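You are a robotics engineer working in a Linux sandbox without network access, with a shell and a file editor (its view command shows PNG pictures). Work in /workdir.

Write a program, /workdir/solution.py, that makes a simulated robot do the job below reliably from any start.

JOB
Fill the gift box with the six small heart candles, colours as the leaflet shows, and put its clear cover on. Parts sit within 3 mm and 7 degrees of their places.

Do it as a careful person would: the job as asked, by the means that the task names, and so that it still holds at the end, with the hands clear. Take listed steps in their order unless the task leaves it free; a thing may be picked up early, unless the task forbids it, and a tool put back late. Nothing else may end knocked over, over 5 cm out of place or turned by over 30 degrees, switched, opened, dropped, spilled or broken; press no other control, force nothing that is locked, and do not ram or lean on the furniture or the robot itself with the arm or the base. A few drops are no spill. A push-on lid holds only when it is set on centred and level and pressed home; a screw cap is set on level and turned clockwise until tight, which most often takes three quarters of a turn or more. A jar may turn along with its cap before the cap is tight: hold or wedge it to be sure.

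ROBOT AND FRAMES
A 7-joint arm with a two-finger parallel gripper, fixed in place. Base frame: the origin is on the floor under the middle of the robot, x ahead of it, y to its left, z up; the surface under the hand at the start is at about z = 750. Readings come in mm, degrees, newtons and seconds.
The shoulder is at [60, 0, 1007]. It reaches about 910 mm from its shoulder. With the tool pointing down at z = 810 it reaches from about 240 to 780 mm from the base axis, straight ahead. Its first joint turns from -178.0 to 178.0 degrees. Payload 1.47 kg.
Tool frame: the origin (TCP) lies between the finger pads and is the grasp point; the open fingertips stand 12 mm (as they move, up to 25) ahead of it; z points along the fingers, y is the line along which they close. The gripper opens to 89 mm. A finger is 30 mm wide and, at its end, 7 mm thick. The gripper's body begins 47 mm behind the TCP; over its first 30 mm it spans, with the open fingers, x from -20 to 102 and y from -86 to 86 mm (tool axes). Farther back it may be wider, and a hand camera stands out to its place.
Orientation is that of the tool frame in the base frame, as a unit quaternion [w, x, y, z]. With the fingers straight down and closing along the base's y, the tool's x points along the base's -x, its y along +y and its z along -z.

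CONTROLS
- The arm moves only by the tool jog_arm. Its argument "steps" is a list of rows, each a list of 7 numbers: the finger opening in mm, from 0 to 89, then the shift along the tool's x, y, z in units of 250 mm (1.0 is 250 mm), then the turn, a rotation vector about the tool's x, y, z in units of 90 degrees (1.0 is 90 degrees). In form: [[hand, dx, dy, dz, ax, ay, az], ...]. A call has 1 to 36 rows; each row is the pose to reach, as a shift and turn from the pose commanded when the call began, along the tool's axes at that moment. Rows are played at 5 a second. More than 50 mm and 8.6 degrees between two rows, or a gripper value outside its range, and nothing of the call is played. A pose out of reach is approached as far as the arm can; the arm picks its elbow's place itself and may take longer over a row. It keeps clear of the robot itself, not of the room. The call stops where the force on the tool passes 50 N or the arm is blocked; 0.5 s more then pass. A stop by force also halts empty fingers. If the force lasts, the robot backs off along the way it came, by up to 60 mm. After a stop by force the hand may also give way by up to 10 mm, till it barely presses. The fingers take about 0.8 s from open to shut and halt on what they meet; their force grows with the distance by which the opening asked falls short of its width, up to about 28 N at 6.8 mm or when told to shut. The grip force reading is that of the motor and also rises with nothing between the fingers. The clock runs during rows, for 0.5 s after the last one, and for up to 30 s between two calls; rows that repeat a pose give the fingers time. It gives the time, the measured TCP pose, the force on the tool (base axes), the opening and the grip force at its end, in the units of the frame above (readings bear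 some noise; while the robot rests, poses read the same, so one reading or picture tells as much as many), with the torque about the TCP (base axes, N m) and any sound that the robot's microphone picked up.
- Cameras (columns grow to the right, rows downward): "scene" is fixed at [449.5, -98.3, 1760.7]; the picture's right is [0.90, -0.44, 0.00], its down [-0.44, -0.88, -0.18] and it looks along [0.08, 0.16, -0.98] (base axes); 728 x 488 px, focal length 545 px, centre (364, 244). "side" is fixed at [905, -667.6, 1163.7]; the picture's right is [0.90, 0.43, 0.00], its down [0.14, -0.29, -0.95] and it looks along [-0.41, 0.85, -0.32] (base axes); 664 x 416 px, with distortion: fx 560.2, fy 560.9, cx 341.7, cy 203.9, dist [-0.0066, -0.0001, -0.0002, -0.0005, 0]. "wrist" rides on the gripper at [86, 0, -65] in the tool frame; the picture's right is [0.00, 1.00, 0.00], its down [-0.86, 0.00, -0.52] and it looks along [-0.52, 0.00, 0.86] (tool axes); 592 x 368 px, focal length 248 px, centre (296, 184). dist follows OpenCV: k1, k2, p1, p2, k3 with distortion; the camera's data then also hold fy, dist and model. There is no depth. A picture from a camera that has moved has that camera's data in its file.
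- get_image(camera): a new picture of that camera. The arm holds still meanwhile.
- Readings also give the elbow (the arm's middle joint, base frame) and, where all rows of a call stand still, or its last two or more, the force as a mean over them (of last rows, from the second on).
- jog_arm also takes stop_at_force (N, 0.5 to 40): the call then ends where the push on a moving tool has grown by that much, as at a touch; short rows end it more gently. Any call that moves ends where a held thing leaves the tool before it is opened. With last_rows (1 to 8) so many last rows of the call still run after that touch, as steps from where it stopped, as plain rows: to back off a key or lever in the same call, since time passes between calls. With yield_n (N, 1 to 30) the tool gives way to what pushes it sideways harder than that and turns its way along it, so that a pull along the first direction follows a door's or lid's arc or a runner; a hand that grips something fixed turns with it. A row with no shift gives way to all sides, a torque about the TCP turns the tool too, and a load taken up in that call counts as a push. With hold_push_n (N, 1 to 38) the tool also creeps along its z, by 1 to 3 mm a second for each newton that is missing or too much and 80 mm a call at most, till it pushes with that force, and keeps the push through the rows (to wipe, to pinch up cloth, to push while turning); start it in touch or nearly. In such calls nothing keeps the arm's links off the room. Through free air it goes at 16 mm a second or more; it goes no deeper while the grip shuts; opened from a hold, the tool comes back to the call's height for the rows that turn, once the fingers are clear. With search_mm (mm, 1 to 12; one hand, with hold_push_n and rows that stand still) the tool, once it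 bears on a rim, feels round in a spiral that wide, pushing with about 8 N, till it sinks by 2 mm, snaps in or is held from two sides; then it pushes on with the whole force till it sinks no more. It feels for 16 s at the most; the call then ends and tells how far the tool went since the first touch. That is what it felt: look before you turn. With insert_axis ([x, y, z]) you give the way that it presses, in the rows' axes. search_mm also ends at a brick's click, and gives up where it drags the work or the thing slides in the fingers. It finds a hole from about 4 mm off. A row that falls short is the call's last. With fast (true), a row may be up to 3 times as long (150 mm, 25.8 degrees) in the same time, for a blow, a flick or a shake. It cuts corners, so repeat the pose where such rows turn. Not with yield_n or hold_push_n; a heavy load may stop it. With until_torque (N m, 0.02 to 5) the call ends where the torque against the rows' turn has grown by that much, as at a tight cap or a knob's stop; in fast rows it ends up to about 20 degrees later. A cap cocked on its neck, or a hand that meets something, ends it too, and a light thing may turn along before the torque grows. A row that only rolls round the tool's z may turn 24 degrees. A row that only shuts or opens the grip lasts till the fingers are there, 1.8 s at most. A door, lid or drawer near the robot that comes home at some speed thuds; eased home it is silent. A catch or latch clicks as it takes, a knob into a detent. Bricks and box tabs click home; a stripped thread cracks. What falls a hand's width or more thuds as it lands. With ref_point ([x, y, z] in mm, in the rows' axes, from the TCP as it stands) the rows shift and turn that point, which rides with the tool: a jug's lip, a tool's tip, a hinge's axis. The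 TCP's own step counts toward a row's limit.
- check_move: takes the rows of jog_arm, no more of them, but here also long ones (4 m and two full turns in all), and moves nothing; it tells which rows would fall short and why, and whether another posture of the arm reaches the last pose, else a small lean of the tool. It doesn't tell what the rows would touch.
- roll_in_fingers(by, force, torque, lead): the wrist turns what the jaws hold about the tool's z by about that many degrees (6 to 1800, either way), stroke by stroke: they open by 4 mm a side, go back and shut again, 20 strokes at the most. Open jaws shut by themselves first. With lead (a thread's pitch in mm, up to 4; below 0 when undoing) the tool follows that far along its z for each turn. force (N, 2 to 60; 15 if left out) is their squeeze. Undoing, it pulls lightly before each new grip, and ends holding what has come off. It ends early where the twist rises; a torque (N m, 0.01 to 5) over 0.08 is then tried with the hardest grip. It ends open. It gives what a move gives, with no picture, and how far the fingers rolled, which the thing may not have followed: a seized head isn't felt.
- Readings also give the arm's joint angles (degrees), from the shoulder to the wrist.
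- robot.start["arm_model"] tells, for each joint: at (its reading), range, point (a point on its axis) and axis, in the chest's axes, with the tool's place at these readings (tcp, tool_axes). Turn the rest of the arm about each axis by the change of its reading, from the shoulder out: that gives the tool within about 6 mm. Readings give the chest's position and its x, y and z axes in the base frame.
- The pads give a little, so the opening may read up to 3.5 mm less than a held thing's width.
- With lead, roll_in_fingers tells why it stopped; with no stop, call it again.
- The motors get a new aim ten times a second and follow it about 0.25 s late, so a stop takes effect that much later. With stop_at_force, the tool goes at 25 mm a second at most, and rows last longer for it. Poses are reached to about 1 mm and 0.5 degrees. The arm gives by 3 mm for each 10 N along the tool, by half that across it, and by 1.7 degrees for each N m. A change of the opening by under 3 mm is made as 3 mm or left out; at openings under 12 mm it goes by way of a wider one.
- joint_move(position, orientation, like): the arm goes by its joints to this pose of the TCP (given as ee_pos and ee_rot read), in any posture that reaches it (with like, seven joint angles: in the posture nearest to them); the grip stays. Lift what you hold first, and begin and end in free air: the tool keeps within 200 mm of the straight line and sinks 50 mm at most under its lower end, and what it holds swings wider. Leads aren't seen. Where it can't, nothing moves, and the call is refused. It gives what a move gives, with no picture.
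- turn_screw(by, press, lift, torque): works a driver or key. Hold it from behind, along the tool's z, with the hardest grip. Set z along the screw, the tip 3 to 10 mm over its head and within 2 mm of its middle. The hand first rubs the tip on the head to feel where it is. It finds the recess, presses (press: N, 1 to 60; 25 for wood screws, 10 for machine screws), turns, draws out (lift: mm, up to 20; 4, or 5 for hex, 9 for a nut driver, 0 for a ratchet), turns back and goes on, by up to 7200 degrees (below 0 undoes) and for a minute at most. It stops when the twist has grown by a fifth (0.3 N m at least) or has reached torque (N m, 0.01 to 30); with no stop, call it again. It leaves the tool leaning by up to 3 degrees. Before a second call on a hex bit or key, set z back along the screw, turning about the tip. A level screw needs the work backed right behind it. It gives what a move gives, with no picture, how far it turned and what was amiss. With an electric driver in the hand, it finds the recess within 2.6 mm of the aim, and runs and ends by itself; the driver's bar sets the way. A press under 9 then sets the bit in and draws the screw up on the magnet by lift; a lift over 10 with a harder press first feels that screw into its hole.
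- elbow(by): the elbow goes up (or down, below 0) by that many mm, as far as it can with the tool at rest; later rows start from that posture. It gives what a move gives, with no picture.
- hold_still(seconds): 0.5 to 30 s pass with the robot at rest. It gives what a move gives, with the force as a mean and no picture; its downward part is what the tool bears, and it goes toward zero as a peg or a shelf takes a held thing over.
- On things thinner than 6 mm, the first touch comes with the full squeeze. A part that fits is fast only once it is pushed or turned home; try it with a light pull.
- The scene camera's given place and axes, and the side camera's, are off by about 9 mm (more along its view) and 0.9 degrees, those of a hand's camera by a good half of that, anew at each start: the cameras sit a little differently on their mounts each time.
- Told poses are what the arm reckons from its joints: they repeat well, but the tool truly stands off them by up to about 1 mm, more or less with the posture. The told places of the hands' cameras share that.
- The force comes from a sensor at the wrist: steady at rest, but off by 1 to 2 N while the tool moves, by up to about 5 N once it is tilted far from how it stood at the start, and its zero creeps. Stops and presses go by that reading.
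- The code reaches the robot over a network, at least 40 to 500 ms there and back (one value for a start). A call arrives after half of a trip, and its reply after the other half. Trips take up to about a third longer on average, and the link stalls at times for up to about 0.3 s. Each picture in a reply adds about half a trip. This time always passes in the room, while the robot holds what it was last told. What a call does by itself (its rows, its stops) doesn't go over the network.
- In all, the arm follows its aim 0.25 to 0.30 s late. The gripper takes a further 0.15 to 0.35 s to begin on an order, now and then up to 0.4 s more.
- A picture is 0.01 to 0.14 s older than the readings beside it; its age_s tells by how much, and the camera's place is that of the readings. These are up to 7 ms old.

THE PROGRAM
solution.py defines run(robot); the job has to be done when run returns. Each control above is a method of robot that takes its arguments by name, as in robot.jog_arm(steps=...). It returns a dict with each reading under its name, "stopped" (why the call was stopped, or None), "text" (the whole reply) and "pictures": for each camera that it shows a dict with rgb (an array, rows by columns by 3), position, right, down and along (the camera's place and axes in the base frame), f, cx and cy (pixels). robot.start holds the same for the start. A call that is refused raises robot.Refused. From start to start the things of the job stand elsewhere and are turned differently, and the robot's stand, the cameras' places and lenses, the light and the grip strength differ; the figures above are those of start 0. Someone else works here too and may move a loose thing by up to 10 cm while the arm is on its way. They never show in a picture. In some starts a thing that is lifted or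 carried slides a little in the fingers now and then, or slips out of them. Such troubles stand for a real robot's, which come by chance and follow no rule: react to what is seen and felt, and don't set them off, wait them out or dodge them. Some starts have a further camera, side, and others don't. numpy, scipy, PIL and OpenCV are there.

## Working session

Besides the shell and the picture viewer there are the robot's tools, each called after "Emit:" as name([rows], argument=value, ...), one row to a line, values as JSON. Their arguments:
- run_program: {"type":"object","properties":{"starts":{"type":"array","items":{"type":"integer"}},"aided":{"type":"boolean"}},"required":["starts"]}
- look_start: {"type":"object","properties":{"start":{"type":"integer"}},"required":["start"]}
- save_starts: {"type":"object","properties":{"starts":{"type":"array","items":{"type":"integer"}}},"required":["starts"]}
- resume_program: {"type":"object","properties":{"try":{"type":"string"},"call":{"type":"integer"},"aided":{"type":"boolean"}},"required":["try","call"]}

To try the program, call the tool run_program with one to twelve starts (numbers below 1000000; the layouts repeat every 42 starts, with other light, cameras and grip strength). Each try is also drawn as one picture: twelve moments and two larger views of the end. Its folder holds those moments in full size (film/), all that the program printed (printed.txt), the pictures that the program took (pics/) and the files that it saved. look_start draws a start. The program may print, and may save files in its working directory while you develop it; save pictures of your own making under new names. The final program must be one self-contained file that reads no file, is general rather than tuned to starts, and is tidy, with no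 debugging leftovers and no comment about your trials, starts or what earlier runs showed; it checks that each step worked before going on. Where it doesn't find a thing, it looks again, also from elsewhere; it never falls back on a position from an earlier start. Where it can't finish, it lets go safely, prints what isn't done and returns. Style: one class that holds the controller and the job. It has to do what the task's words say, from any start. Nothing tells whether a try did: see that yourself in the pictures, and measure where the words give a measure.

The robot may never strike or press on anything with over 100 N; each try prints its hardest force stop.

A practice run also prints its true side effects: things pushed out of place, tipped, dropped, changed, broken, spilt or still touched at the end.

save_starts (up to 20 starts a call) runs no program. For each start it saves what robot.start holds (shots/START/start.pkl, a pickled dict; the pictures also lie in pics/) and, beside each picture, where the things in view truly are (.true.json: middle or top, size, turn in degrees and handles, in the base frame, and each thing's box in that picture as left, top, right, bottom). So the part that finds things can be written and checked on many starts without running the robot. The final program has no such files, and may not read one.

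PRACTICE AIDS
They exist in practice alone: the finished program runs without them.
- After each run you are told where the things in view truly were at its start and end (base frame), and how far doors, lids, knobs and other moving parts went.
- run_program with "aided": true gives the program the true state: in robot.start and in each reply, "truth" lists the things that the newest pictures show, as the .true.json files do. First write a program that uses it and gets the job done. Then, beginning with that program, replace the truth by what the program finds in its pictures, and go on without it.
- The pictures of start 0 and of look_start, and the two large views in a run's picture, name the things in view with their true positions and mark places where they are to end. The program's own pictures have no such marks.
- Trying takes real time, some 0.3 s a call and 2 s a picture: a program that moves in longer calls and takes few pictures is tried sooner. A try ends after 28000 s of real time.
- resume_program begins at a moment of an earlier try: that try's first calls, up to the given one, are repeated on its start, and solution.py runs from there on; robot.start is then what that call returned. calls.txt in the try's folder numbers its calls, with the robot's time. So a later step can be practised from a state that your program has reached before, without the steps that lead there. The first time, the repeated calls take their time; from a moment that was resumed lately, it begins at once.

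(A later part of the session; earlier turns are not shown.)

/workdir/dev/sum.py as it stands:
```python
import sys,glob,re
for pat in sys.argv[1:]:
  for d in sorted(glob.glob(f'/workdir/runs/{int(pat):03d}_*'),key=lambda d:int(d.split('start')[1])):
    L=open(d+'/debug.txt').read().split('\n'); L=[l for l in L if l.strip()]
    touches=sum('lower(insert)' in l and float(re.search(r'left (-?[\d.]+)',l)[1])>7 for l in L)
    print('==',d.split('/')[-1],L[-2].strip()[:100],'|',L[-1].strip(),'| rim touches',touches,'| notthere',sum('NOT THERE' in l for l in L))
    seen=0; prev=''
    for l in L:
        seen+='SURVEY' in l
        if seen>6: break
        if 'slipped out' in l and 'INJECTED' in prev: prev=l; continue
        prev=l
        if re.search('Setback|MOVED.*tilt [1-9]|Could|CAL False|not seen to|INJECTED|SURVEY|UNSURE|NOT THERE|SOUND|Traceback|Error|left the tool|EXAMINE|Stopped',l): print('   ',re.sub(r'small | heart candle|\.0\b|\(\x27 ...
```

```bash
cd /workdir/dev && python sum.py 24 | head -120; wc -l job.py
```

```text
== 024_start9 The box is filled and its cover is on. | calls 159 clock 304.6 cpu 15 | rim touches 2 | notthere 0
== 024_start25 The box is filled and its cover is on. | calls 161 clock 279.8 cpu 15 | rim touches 2 | notthere 1
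    [138] NOT THERE
== 024_start26 The box is filled and its cover is on. | calls 190 clock 290.1 cpu 19 | rim touches 2 | notthere 2
    [117] NOT THERE
    [142] NOT THERE
    Setback with the cover: the fingers did not close on it
== 024_start27 The box is filled and its cover is on. | calls 175 clock 283.3 cpu 19 | rim touches 0 | notthere 1
    [15] SURVEY
    [29] NOT THERE
    Setback with the teal candle: there is no place to look from
    EXAMINE [76, 78, 80]   err[-0.5 -0.8  0.4] yaw-1.2 tilt0', 'lean 3', [0.92, 0.92, 0.94]) 2.2s
== 024_start29 The box is filled and its cover is on. | calls 200 clock 289.3 cpu 17 | rim touches 3 | notthere 0
    Setback with the teal candle: there is no clear way for the arm
    [98] jog_arm n=17 t=155.3 pos=[547.4, 338.3, 833] w=31.3 F=[-0.6, -0.1, -0.8] q=[10, 36, 30, 95, -21, 55, -63] stopped in row 7: the held thing left t
    Setback with the teal candle: it slipped out of the fingers
== 024_start44 The box is filled and its cover is on. | calls 276 clock 488.6 cpu 34 | rim touches 1 | notthere 1
    Setback with the red candle: the fingers did not close on it
    [114] jog_arm n=3 t=197.6 pos=[543.9, 52.7, 811.4] w=31.3 F=[-0.2, -0.3, -0.1] q=[0, 16, 6, 124, -3, 40, 132] stopped in row 3: the held thing left th
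    Setback with the red candle: it slipped out of the fingers
    [130] jog_arm n=5 t=227.5 pos=[657.1, 114, 822.5] w=31.3 F=[0.2, 0.1, 0.2] q=[-13, 40, 30, 91, -23, 56, -25] stopped in row 5: the held thing left the
    Setback with the red candle: it slipped out of the fingers
    [135] MOVED red [651, 108, 776] -40 tilt 15
    EXAMINE [135, 137, 140]   err[0.4 0.6 0.4] yaw-0.7 tilt15', 'lean 15', [0.85, 0.83, 0.77]) 2.5s
    [149] jog_arm n=20 t=266.9 pos=[608.8, 56.3, 833.7] w=31.3 F=[0, 0, 0.4] q=[-10, 25, 17, 108, -9, 48, 34] stopped in row 10: the held thing left the t
    Setback with the red candle: it slipped out of the fingers
    [154] MOVED red [568, 28, 762] 30 tilt 180
    [158] NOT THERE
    [174] MOVED red [563, 20, 768] 170 tilt 90
    EXAMINE [176, 178, 180]   err[0.5 0.3 0.2] yaw1.7 tilt90', 'lean 91', [0.8, 0.72, 0.9]) 2.9s
    [225] jog_arm n=3 t=404.9 pos=[489.1, 96.9, 810.4] w=31.3 F=[-0.1, -0.3, 0.2] q=[37, 10, -24, 134, 7, 37, 118] stopped in row 3: the held thing left t
    Setback with the purple candle: it slipped out of the fingers
== 024_start46 The box is filled and its cover is on. | calls 160 clock 241.6 cpu 16 | rim touches 0 | notthere 1
    [136] NOT THERE
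== 024_start47 The box is filled and its cover is on. | calls 165 clock 254.1 cpu 18 | rim touches 0 | notthere 1
    [124] NOT THERE
    EXAMINE [126, 128, 130]   err[-1.1  0.5 -0.8] yaw-0.6 tilt0', 'lean 1', [0.84, 0.77, 0.81]) 1.4s
== 024_start58 The box is filled and its cover is on. | calls 188 clock 342.4 cpu 19 | rim touches 0 | notthere 0
    [160] jog_arm n=12 t=288.1 pos=[652.6, 314.7, 896.4] w=34.4 F=[-0.4, 0.2, 0] q=[12, 41, 19, 73, -4, 62, -59] stopped in row 5: the held thing left the
    Setback with the cover: it slipped out of the fingers
    [165] MOVED clear gift box cover [629, 361, 783] 17 tilt 2
    EXAMINE [165, 167, 169]   err[-1.3  0.8 -1. ] yaw0.5 tilt2', 'lean 2', [0.77, 0.75, 0.8]) 1.1s
== 024_start63 The box is filled and its cover is on. | calls 217 clock 338.8 cpu 20 | rim touches 6 | notthere 0
    Setback with the purple candle: the fingers did not close on it
    EXAMINE [84, 86, 89]  False 0.0s
== 024_start68 The box is filled and its cover is on. | calls 159 clock 254.4 cpu 16 | rim touches 0 | notthere 0
== 024_start69 Not done: 1 of the candles, and the cover. | calls 182 clock 318.2 cpu 65 | rim touches 0 | notthere 0
    Setback with the purple candle: the fingers did not close on it
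    EXAMINE [120, 122, 124]   err[ 0.4 -0.3  0.6] yaw-1.2 tilt0', 'lean 4', [0.88, 0.88, 0.85]) 2.4s
    Setback with the purple candle: it is out of reach
    Setback with the purple candle: there is no place to look from
    EXAMINE [134, 136, 138]   err[1.  0.4 2.4] yaw-1 tilt0', 'lean 13', [0.94, 0.88, 0.96]) 2.7s
    Setback with the purple candle: it is out of reach
    EXAMINE [143, 145, 147]   err[1.2 0.6 1.9] yaw-1.1 tilt0', 'lean 13', [0.92, 0.9, 0.89]) 2.5s
    Setback with the purple candle: it is out of reach
    EXAMINE [152, 154, 156]   err[1.1 0.5 2.2] yaw-1.2 tilt0', 'lean 14', [0.9, 0.88, 0.93]) 2.5s
    Setback with the purple candle: it is out of reach
    EXAMINE [160, 162, 164]   err[0.8 0.4 2. ] yaw-1.1 tilt0', 'lean 13', [0.95, 0.9, 0.94]) 2.4s
    Setback with the purple candle: it is out of reach
    EXAMINE [169, 171, 173]   err[0.9 0.6 2.1] yaw-1.1 tilt0', 'lean 12', [0.94, 0.9, 0.91]) 2.6s
    Setback with the purple candle: it is out of reach
    Stopped: the arm did not reach its goal
1401 job.py
```

```bash
cd /workdir/dev && sed -n 1,420p job.py
```

```text
"""Fill the heart gift box as its leaflet shows and put the clear cover on.

Lengths are in mm, angles in degrees. A pose is a 4 x 4 matrix in the base frame. A thing's origin
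is the middle of its underside, and hearts point toward their -y. The hand's frame is the tool's,
turned so that z runs up the fingers; its x points toward the wrist camera.
"""
from contextlib import suppress
from copy import copy
from itertools import product
from types import SimpleNamespace

import cv2
import numpy as np
from numpy.linalg import inv, norm
from scipy.interpolate import CubicSpline
from scipy.spatial.transform import Rotation

TABLE = 750.0
COLOURS = ("red", "purple", "teal")

# The parts. The heart's outline is its radius by the angle from the cleft.
BASE, INSERT, POCKET_FLOOR = (224, 154, 5), (212, 142, 19), 9
POCKETS = [(x, y) for y in (32.8, -35.2) for x in (-70, 0, 70)]
HEART = CubicSpline(
    [0, 12, 24, 33, 42, 52, 65, 80, 100, 120, 140, 160, 170, 180],
    [18.23, 20.19, 23.96, 26.64, 27.86, 27.32, 25.07, 22.28, 19.49, 18.01, 17.99, 19.45, 20.94, 22.4])
CANDLE_WIDTH, CANDLE_HEIGHT, BEVEL, WICK = 47, 22.6, 1.4, 33
COVER, COVER_SEAT, RIBBON, BOW = (219, 149, 42), 5, 12, (50, 29, 60)

# The leaflet, across and up its sheet from the middle heart of the plan's upper row. It stands
# before the wall, and the table is free as far as WALL behind that heart.
LEAN, PLAN_RISE, WALL = 60, 90, 138
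SHEET, PLAN_FRAME = (-345, 75, -83, 214), (-60.5, 60.5, -61.5, 21.5)
PLAN_HEARTS = [(x, y) for y in (0, -37) for x in (-38, 0, 38)]

# The arm.
UPPER_ARM, FOREARM, FOREARM_BEND, WRIST_LENGTH, WRIST_OFFSET = 297.7, 351.2, 12.75, 246.8, 76.0
FLIP = np.diag([1.0, -1.0, -1.0, 1.0])
WIDE_OPEN, HOVER = 89.0, 45.0

# The map of the table, and the expected error of a pose (x, y, z, turns about them) before a fit.
CELL, CELLS = 2.0, 640
FLAT, SHIFTED, FREE = (20, 20, 0, 0, 0, 20), (1, 1, 0, 0, 0, 0.5), (20, 20, 20, 10, 10, 20)
LEVEL, LOOSE, SETTLED = (20, 20, 2, 0, 0, 20), (3, 1, 5, 1, 5, 3), (2, 2, 1, 2, 2, 2)
MOUNT = (6, 6, 6, 0.7, 0.7, 0.7)
NUDGES = [(0, 0), (0, 0), (0, -2), (2, 0), (0, 2), (-2, 0)]


def pose_of(x=0, y=0, z=0, yaw=0, pitch=0, roll=0):
    """Poses from coordinates, which may be arrays."""
    values = np.stack(np.broadcast_arrays(x, y, z, yaw, pitch, roll), -1).astype(float)
    flat = values.reshape(-1, 6)
    poses = np.tile(np.eye(4), (len(flat), 1, 1))
    poses[:, :3, :3] = Rotation.from_euler("ZYX", flat[:, 3:], degrees=True).as_matrix()
    poses[:, :3, 3] = flat[:, :3]
    return poses.reshape(values.shape[:-1] + (4, 4))


def coordinates(pose):
    return np.r_[pose[:3, 3], Rotation.from_matrix(pose[:3, :3]).as_euler("ZYX", degrees=True)]


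def yaw_of(pose):
    return np.degrees(np.arctan2(pose[1, 0], pose[0, 0]))


def carried(pose, points):
    """Points of a frame in its parent frame."""
    return points @ np.swapaxes(pose[..., :3, :3], -1, -2) + pose[..., None, :3, 3]


def raised(pose, by):
    return pose_of(z=by) @ pose


def on_table(pose):
    return pose_of(*pose[:2, 3], TABLE, yaw_of(pose))


def apart(a, b):
    """Distance and angle between two poses."""
    turn = Rotation.from_matrix(a[:3, :3].T @ b[:3, :3]).magnitude()
    return norm(a[:3, 3] - b[:3, 3]), np.degrees(turn)


def within(a, b, distance, angle):
    return all(np.less(apart(a, b), (distance, angle)))


def lean_of(poses):
    """The angle between a pose's z and the upright."""
    return np.degrees(np.arccos(np.clip(poses[..., 2, 2], -1, 1)))


def unit(vectors):
    return vectors / (norm(vectors, axis=-1, keepdims=True) + 1e-12)


def dot(a, b):
    return (a * b).sum(-1, keepdims=True)


def at_height(points, z):
    points = np.asarray(points, float)
    return np.c_[points[:, :2], np.broadcast_to(z, len(points))]


def rectangle(length, width):
    return np.array([(1, 1), (-1, 1), (-1, -1), (1, -1)]) * (length / 2, width / 2)


def block(*spans, step=14):
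    """Points on the surface of a block given by its spans in x, y and z."""
    axes = [np.linspace(a, b, int(np.ceil(abs(b - a) / step)) + 1) for a, b in spans]
    points = np.array(list(product(*axes)))
    return points[np.isclose(points[..., None], spans).any((1, 2))]


def lattice(middle, span, rise, step):
    """Points round a middle, up to span aside and up to rise above and below."""
    flat, upright = (np.arange(-(size // step), size // step + 1) * step for size in (span, rise))
    return middle + np.stack(np.meshgrid(flat, flat, upright), -1).reshape(-1, 3)


def stroke(a, b, outward, count):
    """Samples of a straight edge; each row holds a point, the tangent and the outward side."""
    a, b = np.array(a, float), np.array(b, float)
    points = a + (b - a) * (np.arange(count)[:, None] + 1) / (count + 1)
    return np.hstack([points, np.tile(np.r_[unit(b - a), outward], (count, 1))])


def border(corners, count):
    """Samples of the edges of a flat rectangle."""
    return np.vstack([stroke(a, b, unit((a + b) / 2 - corners.mean(0)), count)
                      for a, b in zip(corners, np.roll(corners, -1, 0))])


def heart(count):
    """Points of a candle's outline and their outward normals."""
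    angle = (np.arange(count) + 0.5) * 360 / count - 180
    points = HEART(abs(angle))[:, None] * np.c_[np.sin(np.radians(angle)), np.cos(np.radians(angle))]
    along = unit(np.roll(points, -1, 0) - np.roll(points, 1, 0))
    return at_height(points, 0), at_height(np.c_[-along[:, 1], along[:, 0]], 0)


def on_sheet(points):
    """Points of the leaflet's sheet in the leaflet's frame."""
    x, s = np.asarray(points, float).T
    return np.c_[x, s * np.cos(np.radians(LEAN)), (s + PLAN_RISE) * np.sin(np.radians(LEAN))]


def pinch(turn):
    """Where fingers that are turned so meet a candle's outline: the middle between them, and their offset."""
    level = pose_of(yaw=turn)[:3, :3]
    outline = heart(180)[0] @ level
    left, right = (outline[side * outline[:, 1] > (side * outline[:, 1]).max() - 0.5].mean(0) for side in (1, -1))
    return level @ (left + right) / 2, abs(left - right)[0]


def capsized(pose):
    """The pose of a candle that fills the same space with its other face up."""
    return pose @ pose_of(z=CANDLE_HEIGHT, pitch=180)


def fingertip(opening):
    """How far the fingertips stand ahead of the TCP."""
    return np.interp(opening, [0, 15, 30, 45, 55, 70, 89], [24.3, 25, 25, 23.4, 22.1, 18.7, 12.3])


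class GiftBoxJob:
    """The controller, its picture of the table, and the job."""

    def __init__(self, robot):
        self.robot = robot
        self.troubles = RuntimeError, robot.Refused
        self.state = robot.start
        self.opening = WIDE_OPEN
        chest = np.array(self.state["chest axes"]).T
        self.shoulder = self.state["chest position"] + chest @ self.state["arm_model"]["point"][1]
        self.lens = inv(self.hand) @ self.told_pose(self.state["pictures"]["wrist"])
        self.mount = np.eye(4)
        self.calibrated = False

        scene = self.told_pose(self.state["pictures"]["scene"])
        self.middle = self.on_level(scene[:3, 3], scene[:3, 2], TABLE)
        span = (np.arange(CELLS) - CELLS / 2) * CELL
        self.cells = np.stack(np.meshgrid(span, span, [0]), -1)[:, :, 0] + self.middle
        self.table = np.zeros((CELLS, CELLS), np.uint8)

        self.box, self.cover, self.leaflet = map(self.thing, ("box", "cover", "leaflet"))
        self.candles, self.held = [], None
        self.pockets, self.seat = [], self.place("cover", 0, 0, COVER_SEAT)

    @staticmethod
    def thing(kind, pose=None):
        """Something loose. It is sure once the wrist camera has measured it, askew if not flat on the table;
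        checks counts how often it had to be looked at closely where it lies. While it is held, in_hand is its
        pose in the hand's frame, and taken what that was at first."""
        return SimpleNamespace(kind=kind, pose=pose, sure=False, askew=False, seen_from=None, checks=0,
                               in_hand=None, taken=None)

    @staticmethod
    def place(kind, *position):
        """Where a part belongs, in the box's frame."""
        return SimpleNamespace(kind=kind, pose=pose_of(*position), filled=False)

    def goal(self, place):
        return self.box.pose @ place.pose

    @property
    def filled(self):
        return [pocket for pocket in self.pockets if pocket.filled]

    @staticmethod
    def name(kind):
        return f"{kind} candle" if kind in COLOURS else kind

    # ---- Pictures ----

    @staticmethod
    def told_pose(picture):
        pose = np.eye(4)
        axes = np.array([picture["right"], picture["down"], picture["along"]]).T
        pose[:3, :3], pose[:3, 3] = Rotation.from_matrix(axes).as_matrix(), picture["position"]
        return pose

    @staticmethod
    def on_level(origin, ray, z):
        return origin + ray * (z - origin[2]) / ray[2]

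    def camera(self, view):
        return view.told @ self.mount if view.wrist else view.told

    def look(self, camera="wrist"):
        return self.view_of(self.robot.get_image(camera=camera)["pictures"][camera], camera == "wrist")

    def view_of(self, picture, wrist):
        """A picture with its colour classes (-1 to 1) and the shades in which outlines are found."""
        image = cv2.GaussianBlur(np.asarray(picture["rgb"], np.float32), (0, 0), 0.6) + 8
        green = image[..., 1]
        warm, blue, light = np.log(image[..., 0] / green), np.log(image[..., 2] / green), image.max(2)

        def both(*margins):
            return np.clip(np.min(margins, 0) / 0.05, -1, 1).astype(np.float32)

        lit = (light - 36) / 100
        classes = dict(
            red=both(warm - 0.58, blue + 0.12, lit), teal=both(-0.3 - warm, 0.12 - blue, lit),
            purple=both(blue - 0.19, warm - 0.02, 0.5 - warm, lit), warm=both(warm - 0.17, lit),
            pale=both(0.17 - warm, warm + 0.14, 0.06 - blue, lit - 0.15),
            table=both(warm - 0.17, 0.55 - warm, blue + 0.1, 0.2 - blue, lit))
        inks = [both(warm - 0.42, lit), both(blue - 0.09, 0.42 - warm, warm + 0.08, lit), both(-0.2 - warm, lit)]
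        classes["ink"] = np.max(inks, 0)
        shades = dict(red=warm / 0.8, teal=-warm, purple=blue / 0.4, leaflet=-warm / 0.4,
                      box=(green - 0.4 * image[..., 0]) / 39, cover=-green / 50)
        view = SimpleNamespace(
            wrist=wrist, told=self.told_pose(picture), f=picture["f"], image=image, classes=classes, inks=inks,
            shades=shades, centre=np.array([picture["cx"], picture["cy"]]) - 0.5, open=np.ones_like(green))
        if wrist:
            view.hand = view.told @ inv(self.lens)
            for part in self.finger_parts(self.state["grip_width"]):
                self.blank(view, view.open, carried(view.hand, part), 4)
        return view

    def project(self, view, points):
        camera = self.camera(view)
        local = (points - camera[:3, 3]) @ camera[:3, :3]
        pixels = view.f * local[..., :2] / np.maximum(local[..., 2:], 1) + view.centre
        return np.clip(pixels, -1e4, 1e4)

    def blank(self, view, mask, points, margin):
        """Clears the part of a mask that a convex body covers."""
        hull = cv2.convexHull(np.round(self.project(view, points)).astype(np.int32))
        cv2.fillConvexPoly(mask, hull, 0)
        cv2.polylines(mask, [hull], True, 0, 2 * margin)

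    @staticmethod
    def sample(image, pixels):
        """Values at pixels; 0 outside the picture."""
        grid = pixels.astype(np.float32).reshape(-1, pixels.shape[-2], 2)
        return cv2.remap(image, grid, None, cv2.INTER_LINEAR).reshape(pixels.shape[:-1] + image.shape[2:])

    # ---- Finding things in a picture ----

    @staticmethod
    def outline(kind, eye):
        """Samples of the edges by which a thing is measured, as seen from eye (in its frame)."""
        if kind == "box":
            top = border(at_height(rectangle(*INSERT[:2]), INSERT[2]), 30)
            foot = top[dot(top[:, 6:], eye - top[:, :3])[:, 0] > 0]
            foot[:, 2] = BASE[2]
            return np.vstack([top, foot])
        if kind == "leaflet":
            sheet, frame = (on_sheet([(a, c), (b, c), (b, d), (a, d)]) for a, b, c, d in (SHEET, PLAN_FRAME))
            return np.vstack([border(sheet, 30)[:30], border(frame, 12) * np.repeat([1, 1, -1], 3)])
        if kind == "cover":
            end, side, top = COVER[0] / 2, RIBBON / 2, COVER[2]
            edges = []
            for a, b in product((-1, 1), repeat=2):
                edges += [stroke((a * 32, b * side, top), (a * end, b * side, top), (0, b, 0), 14),
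                          stroke((a * end, 0, top), (a * end, b * side, top), (a, 0, 0), 3),
                          stroke((a * end, b * side, 0), (a * end, b * side, top - 14), (0, b, 0), 6),
                          stroke((a * end, 0, 0), (a * end, b * side, 0), (0, 0, -1), 3)]
            return np.vstack(edges)
        points, normals = heart(72)
        points -= BEVEL * normals
        tangents, up = np.cross(normals, (0, 0, 1)), np.array([0.0, 0.0, 1.0])
        facing = dot(normals, eye - points)[:, 0] > 0
        edges = []
        for z, sign in ((BEVEL, -1), (CANDLE_HEIGHT - BEVEL, 1)):
            rim = facing != (sign * (eye[2] - z) > 0)
            edges.append(np.hstack([at_height(points, z), tangents, normals + sign * up])[rim])
        for k in np.flatnonzero((facing != np.roll(facing, 1)) & (norm(points - (0, 18, 0), axis=1) > 10)):
            edges.append(stroke(points[k], points[k] + CANDLE_HEIGHT * up, normals[k], 3))
        edges = np.vstack(edges)
        across = unit(np.cross(edges[:, 3:6], edges[:, :3] - eye))
        edges[:, 6:] = across * np.sign(dot(across, edges[:, 6:]))
        edges[:, :3] += BEVEL * edges[:, 6:]
        return edges

    def probes(self, kind, eye):
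        """Groups of points of a thing with the colour class that they show (or lack) and a weight."""
        if kind == "box":
            def rings(*grown):
                return np.vstack([border(at_height(rectangle(INSERT[0] + by, INSERT[1] + by), INSERT[2]),
                                         5)[:, :3] for by in grown])
            return [(rings(-8, -22), "pale", 0.5), (rings(20, 40), "warm", 0.5)]
        if kind == "cover":
            along = [-104, -90, -75, -60, -45, 45, 60, 75, 90, 104]
            ribbon = at_height([(x, 0) for x in along], COVER[2])
            beside = at_height([*product(along, (-15, 15)), (-124, 0), (124, 0)], COVER[2])
            bow = at_height(list(product((-14, 14), (-8, 8))), COVER[2] + 8)
            return [(ribbon, "red", 0.45), (beside, "red", -0.35), (bow, "red", 0.2)]
        if kind == "leaflet":
            left, right, foot, _ = SHEET
            across = np.linspace(left + 15, right - 10, 12)
            paper = on_sheet([*product(across, (foot + 8, 45)), *product((-19, 19), (-50, -30, 10))])
            before = on_sheet([(x, -PLAN_RISE) for x in across]) - (0, 10, 0)
            frame = on_sheet([*product((-40, 0, 40), (-60, 20)), *product((-59, 59), (-40, 0))])
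            return [(on_sheet(PLAN_HEARTS), "ink", 0.35), (paper, "pale", 0.35), (before, "pale", -0.2),
                    (frame, "warm", 0.1)]
        edges = self.outline(kind, eye)[::2]
        return [(edges[:, :3] - 3 * edges[:, 6:], kind, 0.5), (edges[:, :3] + 3 * edges[:, 6:], kind, -0.5)]

    def search(self, views, kind, places, turns):
        """Scores and poses, the best first: for each turn the best of the places for the thing's mark."""
        mark, colour = self.mark(kind)
        classes = [{name: image * view.open for name, image in view.classes.items()} for view in views]
        shown = sum(np.concatenate([self.sample(shows[colour], self.project(view, part[:, None]))[:, 0]
                                    for part in np.array_split(places, 8)]) for view, shows in zip(views, classes))
        places, found = places[shown >= min(shown.max(), 0.01)], []
        for turn in turns if shown.max() > 0 else ():
            score = 0
            for view, shows in zip(views, classes):
                eye = (self.camera(view)[:3, 3] - places.mean(0)) @ turn[:3, :3] + mark
                for points, name, weight in self.probes(kind, eye):
                    pixels = self.project(view, places[:, None] + carried(turn, points - mark))
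                    score = score + weight * self.sample(shows[name], pixels).mean(1) / len(views)
            found.append((score.max(), pose_of(*places[score.argmax()]) @ turn @ pose_of(*-mark)))
        return sorted(found, key=lambda entry: -entry[0])

    @staticmethod
    def mark(kind):
        """A point on a thing's upright axis and the colour class that it shows from every side."""
        height, colour = dict(box=(INSERT[2], "pale"), cover=(COVER[2] + 6, "red"),
                              leaflet=(on_sheet([(0, 0)])[0, 2], "ink")).get(kind, (12, kind))
        return np.array([0, 0, height], float), colour

    def match(self, view, kind, pose, reach):
        """Pairs the outline's points with edges within reach. Its sight is the share of the outline that is
        in the picture, its support the share of that which lies on an edge."""
        eye = inv(self.camera(view)) @ pose
        edges = self.outline(kind, inv(eye)[:3, 3])
        points = carried(pose, edges[:, :3])
        local = carried(eye, edges[:, :3])
        across = np.cross(edges[:, 3:6] @ eye[:3, :3].T, local)
        normals = unit((across * np.sign(dot(across, edges[:, 6:] @ eye[:3, :3].T)))[:, :2])
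        pixels, zoom = self.project(view, points), view.f / np.maximum(local[:, 2], 1)
        limit = np.clip(reach * zoom, 2.5, 24)[:, None]
        offsets = np.arange(-np.ceil(limit.max()) - 1, np.ceil(limit.max()) + 1.1, 0.5)
        lines = pixels[:, None] + normals[:, None] * offsets[:, None]
        shade, clear = self.sample(view.shades[kind], lines), self.sample(view.open, lines) > 0.99
        if kind in COLOURS and self.calibrated:
            clear[self.over_box(points) & (points[:, 2] < TABLE + INSERT[2] - 1)] = False
        slope = np.where(clear[:, :-2] & clear[:, 2:], shade[:, :-2] - shade[:, 2:], np.nan)
        before, here, after, offsets = slope[:, :-2], slope[:, 1:-1], slope[:, 2:], offsets[2:-2]
        peaks = np.where((here >= before) & (here > after) & (abs(offsets) <= limit), here, 0)
        index = np.arange(len(edges)), (peaks * (1 - 0.5 * (offsets / limit) ** 2)).argmax(1)
        found, sharp = peaks[index] > 0.05, np.clip(peaks[index] / 0.22, 0, 1)
        bulge = np.where(found, (before - 2 * here + after)[index], -1)
        shift = offsets[index[1]] + np.where(found, (before - after)[index], 0) / bulge / 4
        if kind in COLOURS:
            # A change of hue leans toward the darker side; the mix of the two colours shows the true edge.
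            lines = pixels[:, None] + normals[:, None] * (shift[:, None] + np.linspace(-2.5, 2.5, 11))[..., None]
            colours = self.sample(view.image, lines)
            colours -= colours[:, -1:]
            mix = np.clip(dot(colours, colours[:, :1]) / (dot(colours[:, :1], colours[:, :1]) + 1), 0, 1)
            shift += (mix.sum((1, 2)) - 5.5) / 2 * sharp
        sighted = clear[:, 2:-2][:, abs(offsets) <= 2].all(1)
        close = np.exp(-0.5 * (shift * np.maximum(sharp, 0.4) / np.maximum(0.9, 0.6 * zoom)) ** 2)
        return SimpleNamespace(
            points=edges[found, :3], pixels=(pixels + normals * shift[:, None])[found], normals=normals[found],
            weights=sharp[found] ** 2, sight=sighted.mean(),
            support=(close * found)[sighted].sum() / max(sighted.sum(), 1))

    def fit(self, kind, pose, views, spread, reach=5, pivot=np.eye(4), mount=(0,) * 6, seeds=None):
        """Fits a pose to the outline in some views; spread holds in the frame pivot of the thing. With mount,
        the wrist camera's mount is fitted too, from the edges that seeds (poses in each camera's frame) lie on."""
        scale, moved = np.r_[spread, mount] * np.tile(np.repeat([1, np.pi / 180], 3), 2), np.zeros(12)
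        for turn, share in enumerate((1, 1, 1, 0.7, 0.5, 0.3, 0.3, 0.3)):
            hessian, gradient = np.eye(12), moved.copy()
            for (k, view), (part, place) in product(enumerate(views), self.parts(kind)):
                start = self.camera(view) @ seeds[k] if seeds and turn < 6 else pose
                seen = self.match(view, part, start @ place, reach * share)
                if not len(seen.points):
                    continue
                eye, points = inv(self.camera(view)) @ pose @ pivot, carried(inv(pivot) @ place, seen.points)
                local = carried(eye, points)
                rays = local[:, :2] / local[:, 2:]
                errors = dot(view.f * rays + view.centre - seen.pixels, seen.normals)[:, 0]
```

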